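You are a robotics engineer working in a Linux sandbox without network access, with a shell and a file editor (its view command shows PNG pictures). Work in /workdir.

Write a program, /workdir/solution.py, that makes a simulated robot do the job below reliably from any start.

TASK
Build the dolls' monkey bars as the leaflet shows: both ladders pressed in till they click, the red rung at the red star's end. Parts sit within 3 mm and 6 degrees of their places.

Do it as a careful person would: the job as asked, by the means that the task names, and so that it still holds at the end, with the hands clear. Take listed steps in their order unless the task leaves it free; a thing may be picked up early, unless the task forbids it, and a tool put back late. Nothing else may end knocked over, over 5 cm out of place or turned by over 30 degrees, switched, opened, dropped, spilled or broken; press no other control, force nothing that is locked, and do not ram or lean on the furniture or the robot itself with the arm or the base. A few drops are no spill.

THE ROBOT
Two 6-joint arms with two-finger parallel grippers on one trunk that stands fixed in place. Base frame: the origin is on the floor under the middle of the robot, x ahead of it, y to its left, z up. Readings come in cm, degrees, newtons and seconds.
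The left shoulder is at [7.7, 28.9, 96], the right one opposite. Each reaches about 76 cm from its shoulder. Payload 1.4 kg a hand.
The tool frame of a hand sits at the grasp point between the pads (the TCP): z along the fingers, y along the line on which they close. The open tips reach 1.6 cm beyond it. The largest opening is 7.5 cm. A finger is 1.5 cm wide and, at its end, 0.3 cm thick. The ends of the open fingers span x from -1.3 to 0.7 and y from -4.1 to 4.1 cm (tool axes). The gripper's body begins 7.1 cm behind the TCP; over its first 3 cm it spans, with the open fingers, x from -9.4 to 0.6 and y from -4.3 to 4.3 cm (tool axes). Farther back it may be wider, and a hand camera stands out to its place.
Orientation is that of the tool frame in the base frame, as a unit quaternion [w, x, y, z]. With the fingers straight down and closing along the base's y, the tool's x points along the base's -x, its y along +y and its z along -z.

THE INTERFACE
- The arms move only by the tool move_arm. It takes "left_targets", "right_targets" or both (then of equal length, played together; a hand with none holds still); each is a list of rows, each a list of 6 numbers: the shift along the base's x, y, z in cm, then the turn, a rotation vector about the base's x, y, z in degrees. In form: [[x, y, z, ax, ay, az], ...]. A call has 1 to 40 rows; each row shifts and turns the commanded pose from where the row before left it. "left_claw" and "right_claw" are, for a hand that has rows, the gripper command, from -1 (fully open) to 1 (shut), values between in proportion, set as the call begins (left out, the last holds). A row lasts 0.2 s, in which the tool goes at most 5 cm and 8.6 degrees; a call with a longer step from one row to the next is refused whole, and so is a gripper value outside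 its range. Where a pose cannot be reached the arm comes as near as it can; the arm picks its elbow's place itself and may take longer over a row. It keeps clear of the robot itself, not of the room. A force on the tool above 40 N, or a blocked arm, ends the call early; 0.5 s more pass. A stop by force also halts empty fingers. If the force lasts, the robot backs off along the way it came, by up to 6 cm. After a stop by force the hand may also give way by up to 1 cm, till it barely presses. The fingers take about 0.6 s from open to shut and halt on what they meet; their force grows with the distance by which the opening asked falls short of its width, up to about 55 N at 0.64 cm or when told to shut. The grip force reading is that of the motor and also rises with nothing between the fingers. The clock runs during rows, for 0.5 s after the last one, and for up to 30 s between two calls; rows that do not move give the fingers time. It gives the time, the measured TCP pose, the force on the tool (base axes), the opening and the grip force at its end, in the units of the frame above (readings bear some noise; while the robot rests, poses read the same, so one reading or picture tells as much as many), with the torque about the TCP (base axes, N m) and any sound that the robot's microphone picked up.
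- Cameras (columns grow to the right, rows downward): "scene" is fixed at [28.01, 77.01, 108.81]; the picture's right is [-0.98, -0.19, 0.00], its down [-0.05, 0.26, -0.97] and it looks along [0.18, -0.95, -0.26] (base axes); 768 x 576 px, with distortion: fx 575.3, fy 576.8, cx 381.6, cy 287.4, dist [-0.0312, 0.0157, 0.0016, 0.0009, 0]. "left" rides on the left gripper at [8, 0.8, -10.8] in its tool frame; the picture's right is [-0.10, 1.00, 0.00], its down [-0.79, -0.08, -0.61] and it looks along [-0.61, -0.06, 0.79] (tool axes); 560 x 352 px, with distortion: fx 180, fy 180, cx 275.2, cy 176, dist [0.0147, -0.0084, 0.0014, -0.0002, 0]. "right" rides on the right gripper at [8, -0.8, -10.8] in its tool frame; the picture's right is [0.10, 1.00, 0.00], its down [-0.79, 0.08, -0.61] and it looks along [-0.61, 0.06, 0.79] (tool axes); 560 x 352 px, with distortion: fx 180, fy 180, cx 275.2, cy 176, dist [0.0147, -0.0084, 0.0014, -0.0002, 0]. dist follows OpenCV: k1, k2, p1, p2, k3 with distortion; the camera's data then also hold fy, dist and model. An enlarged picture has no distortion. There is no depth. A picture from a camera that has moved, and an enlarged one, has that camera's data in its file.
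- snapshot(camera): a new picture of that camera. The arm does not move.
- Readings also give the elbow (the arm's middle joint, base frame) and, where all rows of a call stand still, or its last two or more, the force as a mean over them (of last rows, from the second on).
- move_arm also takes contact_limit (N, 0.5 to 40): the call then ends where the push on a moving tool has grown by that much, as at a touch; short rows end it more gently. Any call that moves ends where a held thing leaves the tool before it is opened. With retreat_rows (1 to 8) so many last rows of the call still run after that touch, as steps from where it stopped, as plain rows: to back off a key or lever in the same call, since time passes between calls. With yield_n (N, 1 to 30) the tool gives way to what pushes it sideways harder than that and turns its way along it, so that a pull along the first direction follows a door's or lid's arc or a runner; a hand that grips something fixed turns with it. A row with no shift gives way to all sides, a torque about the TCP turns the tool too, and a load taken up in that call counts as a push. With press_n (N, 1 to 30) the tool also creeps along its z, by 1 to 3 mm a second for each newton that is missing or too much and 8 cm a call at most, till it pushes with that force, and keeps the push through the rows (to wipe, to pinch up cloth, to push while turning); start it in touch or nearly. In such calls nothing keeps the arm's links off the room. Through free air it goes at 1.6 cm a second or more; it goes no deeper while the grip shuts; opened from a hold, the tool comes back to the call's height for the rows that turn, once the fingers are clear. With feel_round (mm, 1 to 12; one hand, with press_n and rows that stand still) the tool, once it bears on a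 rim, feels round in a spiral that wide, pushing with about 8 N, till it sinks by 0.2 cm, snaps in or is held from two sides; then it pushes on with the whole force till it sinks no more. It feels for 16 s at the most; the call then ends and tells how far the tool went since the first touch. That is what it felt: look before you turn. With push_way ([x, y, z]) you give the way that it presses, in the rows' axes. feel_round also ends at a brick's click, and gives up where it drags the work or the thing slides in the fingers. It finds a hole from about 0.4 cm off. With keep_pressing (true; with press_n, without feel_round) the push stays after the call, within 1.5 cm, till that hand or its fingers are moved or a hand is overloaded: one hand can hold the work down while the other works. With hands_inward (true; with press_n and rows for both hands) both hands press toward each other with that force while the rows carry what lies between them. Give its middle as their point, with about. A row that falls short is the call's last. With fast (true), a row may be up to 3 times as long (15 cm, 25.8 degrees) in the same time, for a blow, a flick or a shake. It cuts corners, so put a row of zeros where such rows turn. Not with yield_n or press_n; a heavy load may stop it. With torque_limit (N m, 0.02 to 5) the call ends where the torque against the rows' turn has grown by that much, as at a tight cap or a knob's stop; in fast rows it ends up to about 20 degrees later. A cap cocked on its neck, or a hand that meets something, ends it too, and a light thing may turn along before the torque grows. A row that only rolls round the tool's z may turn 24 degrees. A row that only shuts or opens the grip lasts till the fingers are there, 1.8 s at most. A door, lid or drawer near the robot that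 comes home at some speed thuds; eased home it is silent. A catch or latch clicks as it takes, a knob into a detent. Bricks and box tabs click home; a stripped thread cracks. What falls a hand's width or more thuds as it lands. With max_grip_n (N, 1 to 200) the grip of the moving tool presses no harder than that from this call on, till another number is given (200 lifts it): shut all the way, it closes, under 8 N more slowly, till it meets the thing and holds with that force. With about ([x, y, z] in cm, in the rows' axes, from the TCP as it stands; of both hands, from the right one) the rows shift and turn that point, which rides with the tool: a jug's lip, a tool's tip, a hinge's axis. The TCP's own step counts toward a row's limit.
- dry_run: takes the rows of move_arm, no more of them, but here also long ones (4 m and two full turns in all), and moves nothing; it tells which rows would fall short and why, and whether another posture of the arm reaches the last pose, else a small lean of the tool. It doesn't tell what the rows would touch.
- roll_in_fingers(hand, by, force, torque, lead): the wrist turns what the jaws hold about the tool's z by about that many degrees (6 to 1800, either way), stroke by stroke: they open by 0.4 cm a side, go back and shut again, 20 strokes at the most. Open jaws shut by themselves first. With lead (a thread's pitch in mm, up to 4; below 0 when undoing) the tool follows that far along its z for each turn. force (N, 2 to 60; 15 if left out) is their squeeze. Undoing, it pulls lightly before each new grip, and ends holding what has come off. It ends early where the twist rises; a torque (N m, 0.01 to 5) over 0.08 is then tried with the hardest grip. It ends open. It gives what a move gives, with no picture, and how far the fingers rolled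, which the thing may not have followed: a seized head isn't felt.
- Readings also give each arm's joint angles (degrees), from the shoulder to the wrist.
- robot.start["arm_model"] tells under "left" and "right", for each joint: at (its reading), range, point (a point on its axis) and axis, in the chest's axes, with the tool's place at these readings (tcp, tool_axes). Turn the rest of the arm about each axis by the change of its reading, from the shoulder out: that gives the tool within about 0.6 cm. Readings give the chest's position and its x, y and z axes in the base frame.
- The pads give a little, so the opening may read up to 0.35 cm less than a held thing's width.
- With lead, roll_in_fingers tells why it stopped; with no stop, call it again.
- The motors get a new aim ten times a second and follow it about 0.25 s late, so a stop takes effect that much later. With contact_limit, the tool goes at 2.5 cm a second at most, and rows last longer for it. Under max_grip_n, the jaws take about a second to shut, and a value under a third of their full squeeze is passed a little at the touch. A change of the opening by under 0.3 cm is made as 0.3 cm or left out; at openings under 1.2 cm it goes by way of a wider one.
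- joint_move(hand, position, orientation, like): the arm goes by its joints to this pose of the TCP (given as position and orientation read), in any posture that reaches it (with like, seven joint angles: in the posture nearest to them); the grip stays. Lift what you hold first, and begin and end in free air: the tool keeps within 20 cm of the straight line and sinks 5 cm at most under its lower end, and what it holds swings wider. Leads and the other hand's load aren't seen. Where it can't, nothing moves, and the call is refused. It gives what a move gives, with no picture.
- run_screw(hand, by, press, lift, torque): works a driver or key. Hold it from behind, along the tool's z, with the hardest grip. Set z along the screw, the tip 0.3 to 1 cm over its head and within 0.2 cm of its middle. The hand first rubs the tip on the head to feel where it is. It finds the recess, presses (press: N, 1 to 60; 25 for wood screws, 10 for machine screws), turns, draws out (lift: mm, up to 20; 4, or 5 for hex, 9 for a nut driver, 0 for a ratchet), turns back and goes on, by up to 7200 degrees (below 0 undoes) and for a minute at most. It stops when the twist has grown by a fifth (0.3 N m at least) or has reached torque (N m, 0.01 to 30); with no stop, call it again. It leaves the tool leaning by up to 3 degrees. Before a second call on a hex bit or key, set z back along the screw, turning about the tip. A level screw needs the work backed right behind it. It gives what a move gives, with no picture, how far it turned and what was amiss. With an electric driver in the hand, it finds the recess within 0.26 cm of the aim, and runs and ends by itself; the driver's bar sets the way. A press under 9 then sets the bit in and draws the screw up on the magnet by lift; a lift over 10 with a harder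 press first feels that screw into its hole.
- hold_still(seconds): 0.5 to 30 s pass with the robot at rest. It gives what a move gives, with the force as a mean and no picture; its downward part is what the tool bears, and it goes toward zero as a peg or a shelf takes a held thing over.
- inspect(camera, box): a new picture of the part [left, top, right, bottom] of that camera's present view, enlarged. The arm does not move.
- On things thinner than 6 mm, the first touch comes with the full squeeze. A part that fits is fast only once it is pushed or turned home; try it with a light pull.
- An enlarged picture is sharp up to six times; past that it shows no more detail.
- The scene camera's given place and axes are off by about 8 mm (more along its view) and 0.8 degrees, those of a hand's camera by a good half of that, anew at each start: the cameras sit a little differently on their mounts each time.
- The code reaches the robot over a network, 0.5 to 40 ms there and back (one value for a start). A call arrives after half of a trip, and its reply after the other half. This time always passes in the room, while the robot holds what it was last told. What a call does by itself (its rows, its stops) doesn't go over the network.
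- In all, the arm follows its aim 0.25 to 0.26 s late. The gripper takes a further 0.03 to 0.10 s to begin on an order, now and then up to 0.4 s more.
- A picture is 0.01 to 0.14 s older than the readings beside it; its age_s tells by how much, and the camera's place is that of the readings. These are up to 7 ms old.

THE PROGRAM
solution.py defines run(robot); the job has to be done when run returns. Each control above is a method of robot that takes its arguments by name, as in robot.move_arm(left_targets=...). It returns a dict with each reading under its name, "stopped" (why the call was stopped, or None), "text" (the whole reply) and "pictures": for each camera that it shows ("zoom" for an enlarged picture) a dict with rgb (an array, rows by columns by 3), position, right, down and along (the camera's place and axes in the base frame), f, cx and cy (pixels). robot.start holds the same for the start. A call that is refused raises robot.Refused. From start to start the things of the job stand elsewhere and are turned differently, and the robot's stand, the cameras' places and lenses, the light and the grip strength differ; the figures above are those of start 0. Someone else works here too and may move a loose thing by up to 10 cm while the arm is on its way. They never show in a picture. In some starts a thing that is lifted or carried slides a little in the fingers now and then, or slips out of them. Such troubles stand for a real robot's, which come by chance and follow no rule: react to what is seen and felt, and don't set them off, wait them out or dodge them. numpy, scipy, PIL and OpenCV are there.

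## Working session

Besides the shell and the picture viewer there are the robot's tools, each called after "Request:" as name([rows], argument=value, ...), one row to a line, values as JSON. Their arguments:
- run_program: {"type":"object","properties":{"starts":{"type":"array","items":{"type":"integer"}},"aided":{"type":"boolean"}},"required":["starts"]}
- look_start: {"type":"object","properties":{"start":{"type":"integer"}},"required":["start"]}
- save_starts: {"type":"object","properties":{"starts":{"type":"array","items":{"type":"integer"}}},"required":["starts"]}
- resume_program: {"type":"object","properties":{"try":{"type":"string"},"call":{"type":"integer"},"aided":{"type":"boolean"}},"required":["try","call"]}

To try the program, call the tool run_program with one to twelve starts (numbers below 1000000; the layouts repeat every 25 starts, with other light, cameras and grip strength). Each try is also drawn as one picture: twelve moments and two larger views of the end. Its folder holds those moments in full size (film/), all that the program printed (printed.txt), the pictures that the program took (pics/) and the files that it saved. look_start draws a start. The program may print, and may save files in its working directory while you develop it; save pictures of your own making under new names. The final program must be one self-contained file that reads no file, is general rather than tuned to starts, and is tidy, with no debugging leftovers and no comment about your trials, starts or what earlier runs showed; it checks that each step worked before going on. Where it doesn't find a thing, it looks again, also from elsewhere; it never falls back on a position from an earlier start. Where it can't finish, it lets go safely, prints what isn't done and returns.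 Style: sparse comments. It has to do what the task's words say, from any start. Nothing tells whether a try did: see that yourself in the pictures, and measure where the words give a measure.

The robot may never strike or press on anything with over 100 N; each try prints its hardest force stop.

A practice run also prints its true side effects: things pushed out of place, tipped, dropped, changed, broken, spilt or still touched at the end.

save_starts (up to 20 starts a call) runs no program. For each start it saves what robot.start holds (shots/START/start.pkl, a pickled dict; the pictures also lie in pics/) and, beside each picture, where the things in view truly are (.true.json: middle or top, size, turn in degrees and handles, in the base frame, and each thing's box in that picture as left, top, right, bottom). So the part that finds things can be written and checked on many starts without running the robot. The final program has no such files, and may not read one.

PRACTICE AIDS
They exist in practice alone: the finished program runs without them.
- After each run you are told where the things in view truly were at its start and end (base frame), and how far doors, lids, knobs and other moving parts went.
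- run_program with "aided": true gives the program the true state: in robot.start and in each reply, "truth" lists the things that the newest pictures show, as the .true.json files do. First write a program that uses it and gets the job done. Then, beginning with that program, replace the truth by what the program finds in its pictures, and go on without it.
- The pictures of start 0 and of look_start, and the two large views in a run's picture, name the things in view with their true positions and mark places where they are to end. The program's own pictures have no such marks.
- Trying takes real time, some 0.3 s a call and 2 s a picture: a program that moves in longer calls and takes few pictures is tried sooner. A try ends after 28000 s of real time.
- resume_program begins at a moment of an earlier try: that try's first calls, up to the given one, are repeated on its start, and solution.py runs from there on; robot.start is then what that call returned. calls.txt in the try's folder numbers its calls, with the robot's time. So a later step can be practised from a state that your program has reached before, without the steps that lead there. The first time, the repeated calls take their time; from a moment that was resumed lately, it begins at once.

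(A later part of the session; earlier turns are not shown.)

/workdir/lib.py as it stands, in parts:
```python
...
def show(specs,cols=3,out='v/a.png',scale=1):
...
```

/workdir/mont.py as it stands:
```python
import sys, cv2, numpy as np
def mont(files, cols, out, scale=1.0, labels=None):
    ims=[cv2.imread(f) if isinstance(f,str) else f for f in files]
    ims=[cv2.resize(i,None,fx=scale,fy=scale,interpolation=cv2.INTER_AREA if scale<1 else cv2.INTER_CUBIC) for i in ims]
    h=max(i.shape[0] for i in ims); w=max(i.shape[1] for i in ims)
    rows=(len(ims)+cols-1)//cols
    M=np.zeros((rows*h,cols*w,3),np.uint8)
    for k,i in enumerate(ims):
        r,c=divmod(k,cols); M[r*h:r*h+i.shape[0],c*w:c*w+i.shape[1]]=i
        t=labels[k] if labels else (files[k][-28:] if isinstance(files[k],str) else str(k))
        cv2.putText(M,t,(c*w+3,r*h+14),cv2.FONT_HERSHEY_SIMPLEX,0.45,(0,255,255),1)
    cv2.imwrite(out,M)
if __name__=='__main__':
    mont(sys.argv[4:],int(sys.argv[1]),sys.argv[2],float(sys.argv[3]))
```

Request:
run_program(starts=[53,55,56,58,59,60,61,63])

```text
start 53: the program ran to its end; ended at 605 s after 585 calls; force stops 0; side effects: none; picture: runs/029_start53/film.png
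truly, at the start (base frame, cm): notched rail middle [37.7, 21.5, 74.9], turned 9.0 degrees; notched rail middle [64.8, -8.6, 74.9], turned -89.0 degrees; red rung middle [48.1, -33.9, 75.6], turned -103.0 degrees; orange rung middle [50.9, -21.2, 75.6], turned -103.0 degrees; yellow rung middle [47.1, -38.4, 75.6], turned -103.0 degrees; green rung middle [50.0, -25.5, 75.6], turned -103.0 degrees; blue rung middle [49.0, -29.8, 75.6], turned -103.0 degrees; end ladder middle [54.9, 29.5, 82.6], turned -60.0 degrees; end ladder middle [58.3, 23.6, 82.6], turned -60.0 degrees; ladder holder middle [56.6, 26.6, 74.9], turned -60.0 degrees; rung holder middle [49.0, -29.7, 75.0], turned -103.0 degrees
truly, at the end (base frame, cm): notched rail middle [53.9, 0.0, 90.1], turned -90.0 degrees; notched rail middle [59.9, 0.0, 90.1], turned -90.0 degrees; red rung middle [56.8, 6.8, 90.4], turned -90.0 degrees; orange rung middle [56.8, 3.4, 90.4], turned -90.0 degrees; yellow rung middle [56.7, 0.0, 90.4], turned -90.0 degrees; green rung middle [56.9, -3.4, 90.4], turned -90.0 degrees; blue rung middle [56.8, -6.8, 90.4], turned -90.0 degrees; end ladder middle [56.8, 10.2, 83.2], turned -90.0 degrees; end ladder middle [56.8, -10.2, 83.2], turned -90.0 degrees; rung holder middle [48.9, -30.0, 75.0], turned -103.0 degrees; tower roof middle [50.3, 53.5, 76.9], turned -93.0 degrees; ladder holder middle [56.6, 26.6, 74.9], turned -60.0 degrees; tower post middle [62.0, 50.0, 79.2], turned -90.0 degrees
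DROP ladder at [55. 29. 79.] opening 0.0
ladder: DROP
Done.
time 576

start 55: the program ran to its end; ended at 491 s after 1132 calls; force stops 0; side effects: none; picture: runs/029_start55/film.png
truly, at the start (base frame, cm): notched rail middle [44.1, 14.6, 74.9], turned 93.0 degrees; notched rail middle [38.8, -4.1, 74.9], turned -174.0 degrees; red rung middle [48.1, -23.0, 75.6], turned -68.0 degrees; orange rung middle [43.1, -11.0, 75.6], turned -68.0 degrees; yellow rung middle [49.8, -27.2, 75.6], turned -68.0 degrees; green rung middle [44.8, -15.0, 75.6], turned -68.0 degrees; blue rung middle [46.5, -19.1, 75.6], turned -68.0 degrees; end ladder middle [55.0, 31.3, 82.6], turned -91.0 degrees; end ladder middle [54.9, 24.5, 82.6], turned -91.0 degrees; rung holder middle [46.4, -19.0, 75.0], turned -68.0 degrees; tower roof middle [50.3, 53.5, 76.9], turned -93.0 degrees; ladder holder middle [55.0, 27.9, 74.9], turned -91.0 degrees; tower post middle [62.0, 50.0, 79.2], turned -90.0 degrees; tower post middle [62.0, 56.0, 79.2], turned -90.0 degrees; tower post middle [67.6, 50.0, 79.2], turned -90.0 degrees; post holder middle [64.8, 53.0, 74.8], turned -90.0 degrees
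truly, at the end (base frame, cm): notched rail middle [44.1, 14.6, 74.9], turned 93.0 degrees; notched rail middle [38.8, -4.1, 74.9], turned -174.0 degrees; red rung middle [48.1, -23.0, 75.6], turned -68.0 degrees; orange rung middle [43.1, -11.0, 75.6], turned -68.0 degrees; yellow rung middle [49.8, -27.2, 75.6], turned -68.0 degrees; green rung middle [44.8, -15.0, 75.6], turned -68.0 degrees; blue rung middle [46.5, -19.1, 75.6], turned -68.0 degrees; end ladder middle [56.8, -10.2, 83.2], turned -90.0 degrees; end ladder middle [67.1, -1.7, 82.0], turned -84.0 degrees; rung holder middle [46.4, -19.0, 75.0], turned -68.0 degrees; tower roof middle [50.3, 53.5, 76.9], turned -93.0 degrees; ladder holder middle [54.7, 27.8, 74.9], turned -91.0 degrees; tower post middle [62.0, 50.0, 79.2], turned -90.0 degrees
DROP ladder at [60. -3. 83.] opening 0.0
ladder: DROP
ladder: no way was found to bring it there
ladder: no way was found to bring it there
ladder: no way was found to bring it there
ladder: no way was found to bring it there
ladder: no way was found to bring it there
ladder: no way was found to bring it there
ladder: no way was found to bring it there
ladder: no way was found to bring it there
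Not done: ladder, rail, rail, red rung, orange rung, yellow rung, green rung, blue rung
time 780

start 56: the program ran to its end; ended at 364 s after 344 calls; force stops 0; side effects: none; picture: runs/029_start56/film.png
truly, at the start (base frame, cm): notched rail middle [68.2, 28.2, 74.9], turned -116.0 degrees; notched rail middle [28.7, 10.0, 74.9], turned 85.0 degrees; red rung middle [43.7, -22.0, 75.6], turned -85.0 degrees; orange rung middle [42.6, -9.0, 75.6], turned -85.0 degrees; yellow rung middle [44.1, -26.6, 75.6], turned -85.0 degrees; green rung middle [43.0, -13.4, 75.6], turned -85.0 degrees; blue rung middle [43.4, -17.8, 75.6], turned -85.0 degrees; end ladder middle [47.0, 26.7, 82.6], turned -79.0 degrees; end ladder middle [48.4, 20.0, 82.6], turned -79.0 degrees; ladder holder middle [47.7, 23.3, 74.9], turned -79.0 degrees; rung holder middle [43.4, -17.7, 75.0], turned -85.0 degrees
truly, at the end (base frame, cm): notched rail middle [59.9, 0.0, 90.1], turned -90.0 degrees; notched rail middle [33.8, 1.5, 74.9], turned 29.0 degrees; red rung middle [43.7, -22.0, 75.6], turned -85.0 degrees; orange rung middle [42.6, -9.0, 75.6], turned -85.0 degrees; yellow rung middle [44.1, -26.6, 75.6], turned -85.0 degrees; green rung middle [43.0, -13.4, 75.6], turned -85.0 degrees; blue rung middle [43.4, -17.8, 75.6], turned -85.0 degrees; end ladder middle [56.8, 10.2, 83.2], turned -90.0 degrees; end ladder middle [56.8, -10.2, 83.2], turned -90.0 degrees; rung holder middle [43.4, -17.7, 75.0], turned -85.0 degrees; ladder holder middle [47.5, 23.0, 74.9], turned -79.0 degrees; tower roof middle [50.3, 53.5, 76.9], turned -93.0 degrees; tower post middle [62.0, 50.0, 79.2], turned -90.0 degrees
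DROP ladder at [55.  9. 77.] opening 0.0
ladder: DROP
rail: no way was found to bring it there
rail: no way was found to bring it there
rail: no way was found to bring it there
rail: no way was found to bring it there
rail: no way was found to bring it there
rail: no way was found to bring it there
rail: no way was found to bring it there
rail: no way was found to bring it there
Not done: rail, red rung, orange rung, yellow rung, green rung, blue rung
time 343

start 58: the program ran to its end; ended at 471 s after 866 calls; force stops 0; side effects: none; picture: runs/029_start58/film.png
truly, at the start (base frame, cm): notched rail middle [30.4, -1.7, 74.9], turned 88.0 degrees; notched rail middle [44.0, 4.7, 74.9], turned 119.0 degrees; red rung middle [52.7, -40.5, 75.6], turned -89.0 degrees; orange rung middle [52.4, -27.5, 75.6], turned -89.0 degrees; yellow rung middle [52.8, -45.1, 75.6], turned -89.0 degrees; green rung middle [52.5, -31.9, 75.6], turned -89.0 degrees; blue rung middle [52.6, -36.3, 75.6], turned -89.0 degrees; end ladder middle [57.1, 26.5, 82.6], turned -118.0 degrees; end ladder middle [53.9, 20.5, 82.6], turned -118.0 degrees; ladder holder middle [55.5, 23.5, 74.9], turned -118.0 degrees; rung holder middle [52.6, -36.2, 75.0], turned -89.0 degrees
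truly, at the end (base frame, cm): notched rail middle [30.4, -1.7, 74.9], turned 88.0 degrees; notched rail middle [44.0, 4.7, 74.9], turned 119.0 degrees; red rung middle [52.7, -40.5, 75.6], turned -89.0 degrees; orange rung middle [52.4, -27.5, 75.6], turned -89.0 degrees; yellow rung middle [52.8, -45.1, 75.6], turned -89.0 degrees; green rung middle [52.5, -31.9, 75.6], turned -89.0 degrees; blue rung middle [52.6, -36.3, 75.6], turned -89.0 degrees; end ladder middle [56.8, -15.2, 83.2], turned -90.0 degrees; end ladder middle [62.7, 5.2, 83.0], turned -90.0 degrees; rung holder middle [52.6, -36.2, 75.0], turned -89.0 degrees; tower roof middle [50.3, 48.5, 76.9], turned -93.0 degrees; ladder holder middle [55.4, 23.5, 74.9], turned -118.0 degrees; tower post middle [62.0, 45.0, 79.2], turned -90.0 degrees; tower post middle [62.0, 51.0, 79.2], turned -90.0 degrees
DROP ladder at [57.  4. 77.] opening 0.0
ladder: DROP
ladder: no way was found to bring it there
ladder: no way was found to bring it there
ladder: the ladder is no longer where it was
ladder: the ladder is no longer where it was
ladder: no way was found to bring it there
ladder: no way was found to bring it there
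ladder: no way was found to bring it there
Not done: ladder, rail, rail, red rung, orange rung, yellow rung, green rung, blue rung
time 660

start 59: the program ran to its end; ended at 577 s after 594 calls; force stops 0; side effects: none; picture: runs/029_start59/film.png
truly, at the start (base frame, cm): notched rail middle [38.0, 8.8, 74.9], turned 169.0 degrees; notched rail middle [42.6, -7.7, 74.9], turned 111.0 degrees; red rung middle [51.3, -37.8, 75.6], turned -99.0 degrees; orange rung middle [53.4, -24.9, 75.6], turned -99.0 degrees; yellow rung middle [50.5, -42.2, 75.6], turned -99.0 degrees; green rung middle [52.7, -29.2, 75.6], turned -99.0 degrees; blue rung middle [52.0, -33.6, 75.6], turned -99.0 degrees; end ladder middle [60.4, 26.8, 82.6], turned -118.0 degrees; end ladder middle [57.2, 20.8, 82.6], turned -118.0 degrees; rung holder middle [52.0, -33.5, 75.0], turned -99.0 degrees; ladder holder middle [58.8, 23.8, 74.9], turned -118.0 degrees
truly, at the end (base frame, cm): notched rail middle [59.8, 0.1, 90.1], turned 90.0 degrees; notched rail middle [53.8, 0.0, 90.1], turned 90.0 degrees; red rung middle [56.7, 6.8, 90.4], turned -89.0 degrees; orange rung middle [56.8, 3.4, 90.4], turned -90.0 degrees; yellow rung middle [56.7, 0.0, 90.4], turned -90.0 degrees; green rung middle [56.8, -3.3, 90.4], turned -89.0 degrees; blue rung middle [56.7, -6.8, 90.4], turned -89.0 degrees; end ladder middle [56.8, 10.2, 83.2], turned -90.0 degrees; end ladder middle [56.8, -10.2, 83.2], turned -90.0 degrees; rung holder middle [52.0, -33.5, 75.0], turned -99.0 degrees; tower roof middle [50.3, 53.5, 76.9], turned -93.0 degrees; ladder holder middle [58.8, 23.8, 74.9], turned -118.0 degrees; tower post middle [62.0, 50.0, 79.2], turned -90.0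 degrees
DROP ladder at [61. 27. 75.] opening 0.0
ladder: DROP
Done.
time 570

start 60: the program ran to its end; ended at 578 s after 613 calls; force stops 0; side effects: none; picture: runs/029_start60/film.png
truly, at the start (base frame, cm): notched rail middle [38.8, 15.3, 74.9], turned -23.0 degrees; notched rail middle [32.6, -7.5, 74.9], turned 11.0 degrees; red rung middle [48.6, -34.8, 75.6], turned -112.0 degrees; orange rung middle [53.6, -22.8, 75.6], turned -112.0 degrees; yellow rung middle [46.9, -39.0, 75.6], turned -112.0 degrees; green rung middle [51.9, -26.8, 75.6], turned -112.0 degrees; blue rung middle [50.2, -30.9, 75.6], turned -112.0 degrees; end ladder middle [55.4, 32.8, 82.6], turned -113.0 degrees; end ladder middle [52.8, 26.5, 82.6], turned -113.0 degrees; rung holder middle [50.3, -30.8, 75.0], turned -112.0 degrees; ladder holder middle [54.1, 29.6, 74.9], turned -113.0 degrees
truly, at the end (base frame, cm): notched rail middle [59.8, 0.0, 90.1], turned -90.0 degrees; notched rail middle [53.9, 0.0, 90.1], turned -90.0 degrees; red rung middle [56.9, 6.8, 90.4], turned -89.0 degrees; orange rung middle [56.9, 3.4, 90.4], turned -89.0 degrees; yellow rung middle [56.8, 0.0, 90.4], turned -90.0 degrees; green rung middle [57.0, -3.4, 90.4], turned -90.0 degrees; blue rung middle [56.8, -6.8, 90.4], turned -90.0 degrees; end ladder middle [56.8, -10.2, 83.2], turned -90.0 degrees; end ladder middle [56.8, 10.2, 83.2], turned -90.0 degrees; rung holder middle [50.1, -31.1, 75.0], turned -112.0 degrees; tower roof middle [50.3, 53.5, 76.9], turned -93.0 degrees; ladder holder middle [54.0, 29.7, 74.9], turned -114.0 degrees; tower post middle [62.0, 50.0, 79.2], turned -90.0 degrees
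DROP ladder at [55. 26. 79.] opening 0.0
ladder: DROP
Done.
time 583

start 61: the program ran to its end; ended at 489 s after 1140 calls; force stops 0; side effects: none; picture: runs/029_start61/film.png
truly, at the start (base frame, cm): notched rail middle [41.4, 18.4, 74.9], turned 85.0 degrees; notched rail middle [40.3, -5.2, 74.9], turned 155.0 degrees; red rung middle [55.1, -33.4, 75.6], turned -95.0 degrees; orange rung middle [56.2, -20.4, 75.6], turned -95.0 degrees; yellow rung middle [54.7, -37.9, 75.6], turned -95.0 degrees; green rung middle [55.8, -24.8, 75.6], turned -95.0 degrees; blue rung middle [55.5, -29.1, 75.6], turned -95.0 degrees; end ladder middle [58.5, 33.0, 82.6], turned -86.0 degrees; end ladder middle [59.0, 26.2, 82.6], turned -86.0 degrees; rung holder middle [55.5, -29.1, 75.0], turned -95.0 degrees
truly, at the end (base frame, cm): notched rail middle [41.4, 18.4, 74.9], turned 85.0 degrees; notched rail middle [40.3, -5.2, 74.9], turned 155.0 degrees; red rung middle [55.1, -33.4, 75.6], turned -95.0 degrees; orange rung middle [56.2, -20.4, 75.6], turned -95.0 degrees; yellow rung middle [54.7, -37.9, 75.6], turned -95.0 degrees; green rung middle [55.8, -24.8, 75.6], turned -95.0 degrees; blue rung middle [55.5, -29.1, 75.6], turned -95.0 degrees; end ladder middle [56.8, -10.2, 83.2], turned -90.0 degrees; end ladder middle [67.1, 10.4, 82.0], turned -78.0 degrees; tower roof middle [50.3, 53.5, 76.9], turned -93.0 degrees; rung holder middle [55.5, -29.1, 75.0], turned -95.0 degrees; ladder holder middle [58.5, 29.6, 74.9], turned -85.0 degrees; tower post middle [62.0, 50.0, 79.2], turned -90.0 degrees
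DROP ladder at [59.  7. 83.] opening 0.0
ladder: DROP
ladder: no way was found to bring it there
ladder: no way was found to bring it there
ladder: no way was found to bring it there
ladder: no way was found to bring it there
ladder: no way was found to bring it there
ladder: no way was found to bring it there
ladder: no way was found to bring it there
ladder: no way was found to bring it there
Not done: ladder, rail, rail, red rung, orange rung, yellow rung, green rung, blue rung
time 756

start 63: the program ran to its end; ended at 565 s after 589 calls; force stops 0; side effects: none; picture: runs/029_start63/film.png
truly, at the start (base frame, cm): notched rail middle [44.6, 14.2, 74.9], turned 111.0 degrees; notched rail middle [33.6, -8.1, 74.9], turned -4.0 degrees; red rung middle [45.6, -31.4, 75.6], turned -112.0 degrees; orange rung middle [50.6, -19.4, 75.6], turned -112.0 degrees; yellow rung middle [43.9, -35.6, 75.6], turned -112.0 degrees; green rung middle [48.9, -23.4, 75.6], turned -112.0 degrees; blue rung middle [47.2, -27.5, 75.6], turned -112.0 degrees; end ladder middle [55.4, 30.4, 82.6], turned -80.0 degrees; end ladder middle [56.6, 23.8, 82.6], turned -80.0 degrees; tower roof middle [50.3, 53.5, 76.9], turned -93.0 degrees; ladder holder middle [56.0, 27.1, 74.9], turned -80.0 degrees; tower post middle [62.0, 50.0, 79.2], turned -90.0 degrees; tower post middle [62.0, 56.0, 79.2], turned -90.0 degrees; rung holder middle [47.3, -27.4, 75.0], turned -112.0 degrees; tower post middle [67.6, 50.0, 79.2], turned -90.0 degrees
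truly, at the end (base frame, cm): notched rail middle [59.9, 0.1, 90.1], turned 90.0 degrees; notched rail middle [53.9, 0.1, 90.1], turned -90.0 degrees; red rung middle [56.8, 6.8, 90.4], turned -90.0 degrees; orange rung middle [56.9, 3.4, 90.4], turned -90.0 degrees; yellow rung middle [56.8, 0.1, 90.4], turned -90.0 degrees; green rung middle [56.9, -3.4, 90.4], turned -90.0 degrees; blue rung middle [56.9, -6.7, 90.4], turned -90.0 degrees; end ladder middle [56.8, 10.2, 83.2], turned -90.0 degrees; end ladder middle [56.8, -10.2, 83.2], turned -90.0 degrees; rung holder middle [47.2, -27.5, 75.0], turned -112.0 degrees; tower roof middle [50.3, 53.5, 76.9], turned -93.0 degrees; ladder holder middle [55.6, 27.2, 74.9], turned -81.0 degrees; tower post middle [62.0, 50.0, 79.2], turned -90.0 degrees
DROP ladder at [54. 32. 76.] opening 0.0
ladder: DROP
Done.
time 549
```

```bash
cd /workdir; grep "^==\|^[a-zD]\|!!\|search\|set down" runs/029_start56/log.txt | tail -n +9 | head -32| cut -c1-175;  for s in 55 58; do grep -A14 "^DROP" runs/029_start$s/log.txt | cut -c1-150; done; python3 -c "
from lib import *
show([('029_start55','search009',[0,1]),('029_start58','search009',[0,1]),('029_start61','search009',[0,1])],cols=3)
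"
```

```text
== t97 c94 ladder right cost 0.2 [-0.8   0.    7.67] lean 62 w 1.2 spin 0 from [47.2  19.68 82.61] 
   !! 141 ['heard: snap']
== t157 c145 ladder right cost 0.7 [-0.8   0.   10.47] lean 77 w 1.2 spin 0 from [45.84 26.34 82.61] 
DROP ladder at [55.  9. 77.] opening 0.0
ladder: DROP
== t207 c179 ladder left cost 0.0 [-0.8   0.    7.67] lean 71 w 1.2 spin 0 from [55.55  9.99 83.36] 
   !! 207 ['heard: snap']
== t242 c211 rail left cost 0.2 [1.7  0.74 1.48] lean 48 w 2.6 spin 0 from [67.02 27.94 74.91] 
== t291 c270 rail right cost 4.9 [-2.17 -0.   -1.15] lean 27 w 1.2 spin 0 from [27.57  9.49 75.08] ('stopover', array([33. ,  0. , 75.9]), 30)
  31 set down rail s0.63/292 d [] cams 0.80/292/0.0
  search 9 white 9 [79.86  0.8  74.85]
rail: no way was found to bring it there
  search 10 white 9 [80.54  0.61 74.87]
rail: no way was found to bring it there
  search 11 white 9 [80.39  0.69 74.87]
rail: no way was found to bring it there
  search 12 white 9 [79.87  0.63 74.87]
rail: no way was found to bring it there
  search 13 white 9 [79.7   0.68 74.86]
rail: no way was found to bring it there
  search 14 white 9 [79.66  0.77 74.88]
rail: no way was found to bring it there
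  search 15 white 9 [79.42  0.83 74.85]
rail: no way was found to bring it there
  search 16 white 9 [79.78  0.72 74.86]
rail: no way was found to bring it there
time 343
DROP ladder at [60. -3. 83.] opening 0.0
ladder: DROP
   try purple [60.22 -3.16 74.7 ] 0.07 -> [60.6  -3.9  73.97] 1 0 1 0.11 21 0.07
   try purple [63.03 -2.78 74.6 ] 0.19 -> [63.65 -2.79 74.68] 70 89 1 0.23 47 0.19
   try purple [56.03 30.52 74.6 ] 0.02 -> [63.91 44.52 74.59] -31 90 2 0.03 13 0.02
   try purple [53.67 33.02 74.6 ] 0.01 -> [53.97 32.81 74.59] 98 90 2 0.03 9 0.01
   try purple [61.8 -2.8 74.7] 0.06 -> [61.61 -3.26 74.68] 19 0 1 0.09 21 0.06
   try purple [59.13 -1.28 74.6 ] 0.09 -> [73.92 -6.46 74.59] -110 90 2 0.11 34 0.09
   try purple [58.8 46.1 74.7] 0.16 -> [59.32 46.51 73.89] 45 0 2 0.19 67 0.16
   try purple [64.43 -0.42 74.6 ] 0.04 -> [64.85 -0.57 74.46] 31 90 2 0.06 27 0.04
   try purple [51.  28.7 74.7] 0.26 -> [55.04 29.91 74.66] -3 0 2 0.96 369 0.94
   try purple [54.84 26.89 74.6 ] 0.01 -> [61.49 41.32 74.6 ] -26 90 2 0.02 9 0.01
   try purple [60.  42.8 74.7] 0.18 -> [60.   43.2  74.06] 34 0 2 0.2 97 0.18
   try purple [67.83 33.78 74.6 ] 0.02 -> [82.64 39.59 74.6 ] -74 90 2 0.04 12 0.02
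   try purple [64.5 45.8 74.7] 0.2 -> [65.13 46.39 74.04] 30 0 2 0.23 85 0.2
DROP ladder at [57.  4. 77.] opening 0.0
ladder: DROP
   try purple [56.94  4.24 74.7 ] 0.05 -> [57.87  4.35 74.08] -179 1 1 0.09 17 0.05
   try purple [61.47  8.42 74.6 ] 0.02 -> [76.7  11.43 74.57] -81 90 2 0.03 16 0.02
   try purple [ 58.28 -19.08  74.6 ] 0.04 -> [ 58.65 -18.78  74.6 ] 45 90 2 0.06 27 0.04
   try purple [64.2  5.9 74.7] 0.04 -> [65.31  6.39 73.99] 176 0 1 0.08 13 0.04
   try purple [63.12 49.06 74.6 ] 0.07 -> [78.37 44.71 74.62] -105 90 2 0.08 50 0.07
   try purple [63.58  0.23 74.6 ] 0.04 -> [69.25 15.53 74.62] -22 90 2 0.05 25 0.04
   try purple [ 81.  -14.2  74.7] 0.04 -> [ 82.33 -14.53  74.02] -1 0 1 0.08 10 0.04
   try purple [ 62.48 -23.28  74.6 ] -0.0 -> [ 62.48 -23.28  74.6 ] 45 90 2 0.0 0 -0.0
   try purple [60.3  3.5 74.7] 0.04 -> [60.67  3.77 73.97] 152 0 1 0.07 16 0.04
   try purple [60.93 50.32 74.6 ] 0.05 -> [75.96 44.59 74.7 ] -110 90 2 0.07 42 0.05
   try purple [ 61.8 -16.   74.7] 0.08 -> [ 62.56 -16.61  73.99] 1 1 2 0.11 31 0.08
   try purple [ 80.91 -49.12  74.6 ] 0.02 -> [ 80.76 -49.27  74.59] 176 90 2 0.04 17 0.02
   try purple [ 76.5 -12.1  74.7] 0.0 -> [ 77.59 -11.87  74.  ] 130 0 1 0.01 1 0.0
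```

View /workdir/v/a.png

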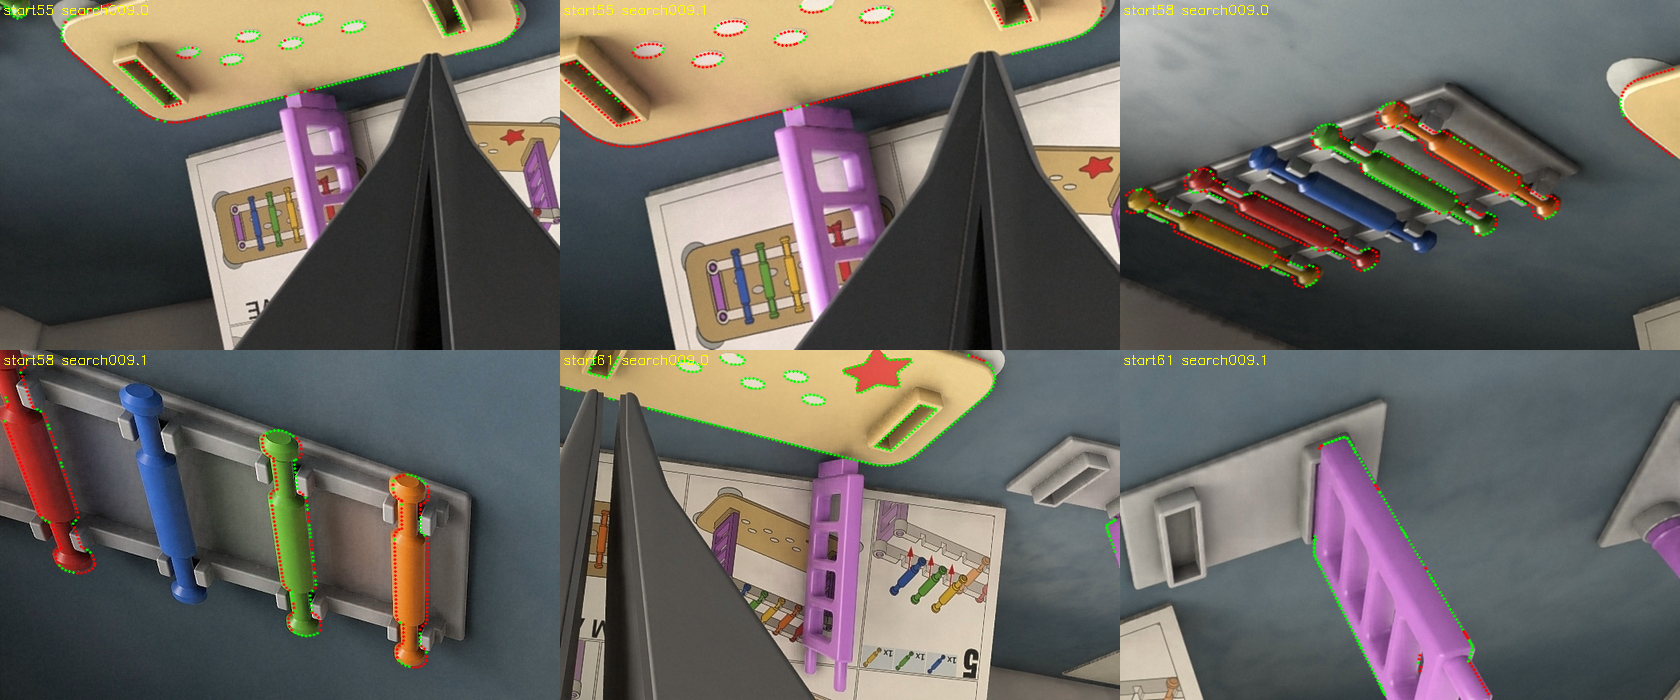

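```bash
cd /workdir && wc -l src/*.py && cat mk.sh && cat src/h_world.py
```

```text
  152 src/a_kin.py
  185 src/b_shapes.py
  227 src/c_see.py
  245 src/d_arm.py
   75 src/e_plan.py
  172 src/f_find.py
  182 src/g_parts.py
  354 src/h_world.py
   81 src/i_choose.py
  321 src/j_job.py
 1994 total
#!/bin/bash
cd /workdir; cat src/[a-z]_*.py $@ > solution.py; python3 -m py_compile solution.py


# ---------------------------------------------------------------- the table and what is on it

PARKED = (27, 36, 101)
SURVEY = (((27, 22, 100), -10, 0), ((36, 19, 100), -20, 25), ((39, 29, 100), 15, 25))
BASE_VIEWS = (((-24, 27, 26), -20), ((-16, 20, 31), 20), ((-23, 11, 29), 25), ((-25, 2, 27), -15), ((-31, 8, 24), 0))
LOOKOUTS = (((34, 16, 101), -15, 20), ((38, 29, 100), 10, 25), ((26, 18, 100), -20, 0), ((50, 17, 106), -15, 30))
LOW_VIEWS = (((-31, 12, 12), 0), ((-29, 2, 15), 15))
HUE_DRIFT = 15
LYING, SIGHTED = play((1, 1, 0.3), (1.5, 1.5, 6)), play((0.4, 0.4, 0.3), (1, 1, 0.5))
HOLDERS = {Ladder: [((-3.5, -6, 0), (3.5, 6, 1.8))],
           Rung: [((-3.75, -10.75, 0), (3.75, 10.75, 0.5))] + [((x - 0.4, -10, 0), (x + 0.4, 10, 2)) for x in (-PEG_X, PEG_X)]}


def pinched(tool):
    """The play of a part between flat pads: it may slide, but turns only about the line on which they close."""
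    axes = np.kron(np.eye(2), tool[:3, :3])
    return axes @ play(0.6, (0.3, 4, 0.3)) @ axes.T


def footing(T):
    return shift(*T[:2, 3], TABLE) @ turn(z=heading(T[:3, 0]))


class Holder:
    """The stand that the parts of one kind come in; it is known only by them. Seats are places along its y."""

    def __init__(self, kind):
        self.kind, self.T, self.seats = kind, None, {}

    def follow(self, parts):
        held = [part for part in parts if type(part) is self.kind and not part.place and part.T[2, 2] > 0.9
                and abs(part.T[2, 3] - part.rests[0][0][2, 3]) < 0.45]
        if held and (self.T is None or len(held) == len(self.seats)):
            middle = footing(pose(np.mean([part.T[:3, 3] for part in held], 0), held[0].T[:3, :3]))
            self.T = middle if self.T is None else (
                nearest([middle @ half for half in HALF_TURNS], self.T) @ shift(y=-np.mean(list(self.seats.values()))))
        self.seats = {part: apply(inv(self.T), part.T[:3, 3])[1] for part in held}

    def boxes(self):
        return [(self.T, box) for box in HOLDERS[self.kind] if self.T is not None]


class World:
    def __init__(self, rig):
        self.rig, self.base, self.leaflet = rig, None, None
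        self.holders, self.places, self.unsure, self.last_seen = [Holder(kind) for kind in HOLDERS], [], [], {}
        self.parts = ([Ladder('ladder', LADDER) for _ in range(2)] + [Rail('rail', RAIL) for _ in range(2)]
                      + [Rung(f'{colour} rung', rung_shape(colour if colour in HUES else 'warm')) for colour in RUNG_HUES])

    def known(self):
        return [part for part in self.parts if part.T is not None]

    def loose(self, name):
        return [part for part in self.known() if part.name == name and not part.place]

    def openings(self, part):
        """The free places, for parts of this kind, whose supports stand."""
        return [place for place in self.places if place.name.split()[-1] == part.name.split()[-1] and not place.part
                and all(support.part for support in place.supports)]

    def lodged(self, part):
        """Whether a loose part lies in or on the build."""
        return any(np.abs(part.misfit(place.pose())).max() < 3 for place in self.openings(part))

    def furniture(self):
        """The table, the robot's stand, and the leaflet, the other kit and the window around the base."""
        boxes = [((-50, -150, 0), (150, 150, TABLE)), ((-30, -45, 0), (17.5, 45, 87))]
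        if self.leaflet is None:
            boxes += [((40, -150, 0), (150, 150, 91.5)), ((66, -150, 0), (150, 150, 104))]
        boxes = [(np.eye(4), box) for box in boxes]
        if self.base is not None:
            around = [((26, -90, -1), (60, 90, 90)), ((-13, 44, -1), (60, 90, 11)), ((-90, -90, -1), (60, -54, 9)),
                      ((-90, -90, -1), (60, -63, 90))]
            boxes += [(pose(self.base.T[:3, 3]), box) for box in around]
            boxes += [(self.base.T, box) for box in BASE.boxes]
        if self.leaflet is not None:
            boxes.append(self.leaflet)
        return boxes

    def boxes(self, without=()):
        boxes = self.furniture() + [box for holder in self.holders for box in holder.boxes()]
        return boxes + self.unsure + [(part.T, part.shape.bounds) for part in self.known() if part not in without]

    def obstacles(self, without=(), more=()):
        return Obstacles(self.boxes(without) + list(more))

    def mates(self, part):
        """All parts in the holder that this one is in."""
        return next((holder.seats for holder in self.holders if part in holder.seats), ())

    def lose(self, part):
        """Forgets where a part is, and the others in its holder; the arms keep off where they may now be."""
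        mates = self.mates(part)
        for lost in [other for other in self.known() if other is part or other in mates]:
            if mates:
                self.unsure.append((footing(lost.T), ((-12, -12, 0), (12, 12, lost.shape.bounds[1, 2] + 2))))
            if lost.place:
                lost.place.part = None
            self.last_seen[lost], lost.T, lost.place = lost.T, None, None

    def lifted(self, part):
        for holder in self.holders:
            holder.seats.pop(part, None)

    def room(self, arm):
        """A test of how much room a posture leaves this arm and its load."""
        obstacles, other = self.obstacles([arm.load]), self.rig.other(arm).laden()

        def room(q):
            balls = arm.laden(q)
            return min(obstacles.room(balls[5:]), room_between(balls, other))

        return room

    def move(self, arm, q, first=True):
        """Takes an arm to a posture; with the right of way, the other arm makes room if it has to."""
        other = self.rig.other(arm)
        if q is None:
            raise Setback('a pose is out of reach')
        path = route(arm, q, self.room(arm)) if room_between(arm.laden(q), other.laden()) > (3 if first else 0) else None
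        if path is None and first:
            self.park(other)
            path = route(arm, q, self.room(arm))
        if path is None:
            raise Setback('no free way for the arm')
        arm.travel(path)

    def park(self, arm):
        self.move(arm, arm.posture(reaching(np.multiply(PARKED, (1, arm.side, 1)), 0, 10)), False)

    def glimpse(self, arm, T, shots, glimpses):
        """Takes a wide picture from this pose, and a close one of the base where it shows."""
        q = arm.posture(T)
        if q is None or self.room(arm)(q) < 0:
            return
        self.move(arm, q)
        wide = arm.picture(arm.camera())
        shots.append((arm, arm.motors, wide))
        base = self.base and fit_base(wide, self.base.T)
        if not base or not base.seen(0.6, 60):
            base = spot_base(wide)
        if base:
            base = fit_base(arm.picture(wide.camera, apply(base.T, BASE.corners)), base.T)
        if base and base.seen(0.7, 200):
            glimpses.append((arm, arm.motors, inv(wide.camera.T) @ base.T))
            self.base = self.base or Body(BASE, shift(*base.T[:2, 3], BASE_TOP) @ turn(z=heading(base.T[:3, 0])))

    def circle_base(self, arm, eyes, shots, glimpses):
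        for (x, y, z), roll in eyes if self.base else ():
            middle = self.base.T[:3, 3]
            self.glimpse(arm, arm.looking(middle + (x, y * arm.side, z), middle, roll * arm.side), shots, glimpses)

    def survey(self):
        """Finds the base, calibrates both arms against it, and finds the parts."""
        arms, shots, glimpses, mounts = self.rig.arms, [], [], {}
        for arm in sorted(arms, key=lambda arm: abs(arm.T[1, 3])):
            self.park(arm)
        for arm in arms:
            for bearing in (0, -25, 20):
                self.move(arm, arm.posture(reaching((45, 28 * arm.side, 105), bearing * arm.side, 72)))
                mounts[arm] = fit_fingertips(arm)
                if mounts[arm] is not None:
                    break
            arm.grip(0.3)
            for (x, y, z), bearing, lean in SURVEY:
                self.glimpse(arm, reaching((x, y * arm.side, z), bearing * arm.side, lean), shots, glimpses)
            self.park(arm)
        for arm in arms:
            self.circle_base(arm, BASE_VIEWS, shots, glimpses)
            self.park(arm)
        if any(sum(owner is arm for owner, _, _ in glimpses) < 3 for arm in arms):
            raise Setback('the base was not found')
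        self.base = Body(BASE, calibrate(arms, mounts, glimpses))
        for arm, motors, view in shots:
            view.camera = Body(None, arm.kin.forward(motors + arm.offsets) @ arm.mount, CAMERA_PLAY)
        self.find([view for _, _, view in shots])
        for arm in arms:
            self.circle_base(arm, LOW_VIEWS, shots, glimpses)
            self.park(arm)
        self.base = Body(BASE, calibrate(arms, mounts, glimpses))
        self.places = places_on(self.base)

    def note_leaflet(self):
        """The leaflet stands behind the base and all that lies before it, and leaves room for what lies beside it."""
        x, y = self.base.T[:2, 3]
        corners = np.vstack([[x + 5.5, y, 0]] + [apply(part.T, part.shape.corners) for part in self.known()]) - (0, y, 0)
        before = np.abs(corners[:, 1] + 8) < 24
        front = max(corners[before, 0].max() + 1.5, self.leaflet[0][0, 3] if self.leaflet else 0)
        beside = corners[~before & (corners[:, 0] > front - 4), 1]
        low, high = max([-32, *beside[beside < 0] + 7]), min([16, *beside[beside > 0] - 7])
        self.leaflet = shift(front, y, TABLE) @ turn(y=20), ((0, low, 0), (10, high, 30))

    def close_views(self, points):
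        """Enlarged pictures of these points by the cameras that have them in view."""
        return [arm.picture(arm.camera(), points, 2.5) for arm in self.rig.arms
                if visible(arm, arm.q, points, self.rig.other(arm).balls()).mean() > 0.7]

    def search(self, shape, rests, views, hint=None):
        """Tries the likeliest spots of the wide views in enlarged pictures; returns the shape's pose and those, or None."""
        others, best, proof = [self.base] + self.known(), None, None
        least = 0.78 if shape.colour == 'white' else 0.6
        taken = [other.middle() for other in self.known() if other.shape is shape]

        def fresh(T):
            return all(np.linalg.norm(apply(T, shape.middle) - p) > 2.2 for p in taken)

        def candidates():
            if hint is not None:
                yield from ((resting(hint, group), group) for group in rests if apart(resting(hint, group), hint)[1] < 30)
            spots = [sightings(shape, group[0], views, 8) for group in rests]
            for rank in range(8):
                yield from ((spot @ group[0], group) for group, found in zip(rests, spots) for spot in found[rank:rank + 1])

        for T, group in candidates():
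            close = self.close_views(apply(T, shape.corners)) if fresh(T) else None
            if not close:
                continue
            eye = close[0].camera.T[:3, 3]
            body = max((try_place(shape, other, LYING, close, others) for other in attitudes(T, group, eye)), key=Body.merit)
            first = body.merit()
            if 0.2 < body.merit() < 0.88:
                body = hunt(body, on_table(group, eye), close, others)
            print('   try', shape.colour, T[:3, 3], round(first, 2), '->', body.T[:3, 3], round(heading(body.T[:3, 0])), round(angle(body.T[:3, 2], EZ)), len(close), round(body.share, 2), body.count, round(body.merit(), 2))
            if fresh(body.T) and body.merit() > (best.merit() if best else least):
                best, proof = body, close
            if best and best.merit() > 0.72:
                break
        return best and (best.T, proof)

    def face_build(self):
        middle = apply(self.base.T, (0, 0, 11))
        for arm in self.rig.arms:
            self.move(arm, arm.posture(arm.looking(middle + (-19, 19 * arm.side, 17), middle)))

    def search_build(self, part):
        """Looks whether a part that was lost near the build has stayed on it."""
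        near = [place for place in self.openings(part) if apart(place.pose(), self.last_seen[part])[0] < 9]
        if near:
            self.face_build()
        for place in near:
            part.T = place.pose()
            self.look(self.rig.arms[0], part, [apply(part.T, part.shape.corners)], True)
            if part.merit() > 0.72 and self.lodged(part):
                if place.seats(part):
                    place.take(part)
                return
            part.T = None

    def find(self, views=()):
        """Looks for the lost parts on the build, then from one pair of lookouts after another."""
        views, ladders = list(views), self.parts[:2]
        for part in self.last_seen:
            if part.T is None:
                self.search_build(part)
        for (x, y, z), bearing, lean in LOOKOUTS:
            if len(self.known()) == len(self.parts):
                break
            for arm in self.rig.arms:
                q = arm.posture(reaching((x, y * arm.side, z), bearing * arm.side, lean))
                if self.room(arm)(q) > 0:
                    self.move(arm, q)
            views += [arm.picture(arm.camera()) for arm in self.rig.arms]
            if all(ladder.T is None for ladder in ladders):
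                pair = self.search(LADDER_PAIR, [Ladder.rests[0][:1]], views)
                for ladder, row in zip(ladders, LADDER_ROWS if pair else ()):
                    self.found(ladder, pair[0] @ shift(y=row), pair[1])
            for part in self.parts:
                sighted = part.T is None and self.search(part.shape, part.rests, views, self.last_seen.get(part))
                if sighted:
                    self.found(part, *sighted)
            self.name_rungs()
        self.unsure.clear()
        self.note_leaflet()
        for holder in self.holders:
            holder.follow([part for part in self.known() if np.any(np.abs(part.T - self.base.T)[:2, 3] > (6, 13))])

    def found(self, part, T, views):
        part.T, part.hue = T, hue_of(T, views) if part.shape.colour == 'warm' else None

    def name_rungs(self):
        """Shares the names out among the warm rungs that are not built in, as their hues fit best."""
        rungs = [part for part in self.parts if part.shape.colour == 'warm' and not part.place]

        def misfits(names):
            return [0 if rung.T is None else hue_gap(rung.hue, RUNG_HUES[name.split()[0]]) for rung, name in zip(rungs, names)]

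        best = min(itertools.permutations(rung.name for rung in rungs), key=lambda names: np.linalg.norm(misfits(names)))
        for rung, name, misfit in zip(rungs, best, misfits(best)):
            rung.name, rung.T = name, rung.T if abs(misfit) < HUE_DRIFT else None

    def look(self, arm, part, spots, both=False, again=False):
        """Fits a part and the build in new pictures of some spots; tells whether the part was seen."""
        cameras = {viewer: viewer.camera() for viewer in (arm, self.rig.other(arm))[:1 + both]}
        views = [viewer.picture(camera, points) for viewer, camera in cameras.items() for points in spots
                 if visible(viewer, viewer.q, points, self.rig.other(viewer).balls()).mean() > 0.2]
        built = [other for other in self.known() if other.place and other is not part and both]
        for other in built:
            other.anchor, other.freedom = other.matched(other.place.pose()), play(0.06, 0.4) if other.clicks else play(0.12, 1)
        if part is arm.load:
            part.T = part.anchor = inv(arm.drift if both else np.eye(4)) @ arm.T @ arm.squared_hold()
            part.freedom, seeds = pinched(arm.T), in_air(part)
        elif both:
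            part.anchor, part.freedom, seeds = part.T, play(0.6, 4), in_air(part)
        else:
            rests = min(part.rests, key=lambda group: np.dot(apart(resting(part.T, group), part.T), (10, 1)))
            level, seeds = resting(part.T, rests), on_table(rests, cameras[arm].T[:3, 3])
            part.anchor = level if apart(level, part.T)[1] < 4 else part.T
            part.freedom = SIGHTED if again else LYING
        bodies = [part] + built + [self.base] * both
        screens = [body for body in [self.base] + self.known() if body not in bodies]
        before = {body: body.T for body in bodies}
        for viewer, camera in cameras.items():
            camera.T = inv(viewer.drift) @ camera.T if both else camera.T
        widening_fit(bodies, views, screens)
        if views and part.merit() < 0.74:
            best = hunt(part, seeds, views, bodies[1:] + screens)
            if best.share > 0.7 and best.merit() > part.merit() + 0.05 + 0.04 * apart(best.T, part.T)[0]:
                part.T, part.anchor = best.T, best.anchor
                fit(bodies, views, (0.4, 0.2, 0.1), screens)
        for body in bodies:
            body.T = body.T if body.seen(0.55) else before[body]
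        for viewer, camera in cameras.items():
            viewer.drift = camera.anchor @ inv(camera.T) if camera.seen(0.5) else np.eye(4)
        if part is arm.load and part.seen(0.55):
            arm.hold = inv(arm.T) @ arm.drift @ part.T
        self.views = views
        if part.hue is not None and part is not arm.load and not both and part.seen(0.55):
            print('   hue', round(part.hue), round(hue_of(part.T, views)))
            return abs(hue_gap(hue_of(part.T, views), part.hue)) < HUE_DRIFT
        return part.seen(0.55)

    def watch(self, worker, points, postures):
        """Brings the other hand's camera to where it sees these points from the side."""
        arm, target = self.rig.other(worker), points.mean(0)
        busy = np.vstack([worker.balls(q) for q in postures])
        room, side = self.room(arm), target - (worker.T @ worker.mount)[:3, 3]
        screens = [body for body in self.known() if body is not worker.load]

        def merit(q):
            if q is None or room(q) < 1 or room_between(arm.balls(q), busy) < 3.5:
                return -BARRED
            eye, shown = (arm.kin.forward(q) @ arm.mount)[:3, 3], visible(arm, q, points, busy)
            for body in screens:
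                shown &= ~blocked(apply(inv(body.T), eye), apply(inv(body.T), points), body.shape.boxes)
            return 2 * shown.mean() + ramp(angle(target - eye, side), 0, 70) - np.linalg.norm(target - eye) / 50

        options = [arm.posture(arm.looking(target + rot([0, 0, around * arm.side]) @ rot([0, -up, 0]) @ EX * far, target))
                   for around in (90, 105, 120, 140, 160) for up in (12, 24, 38) for far in (22, 29)]
        best = max(options, key=merit)
        path = route(arm, best, room) if merit(best) > max(merit(arm.q) + 0.2, -1) else None
        if path:
            arm.travel(path)
```

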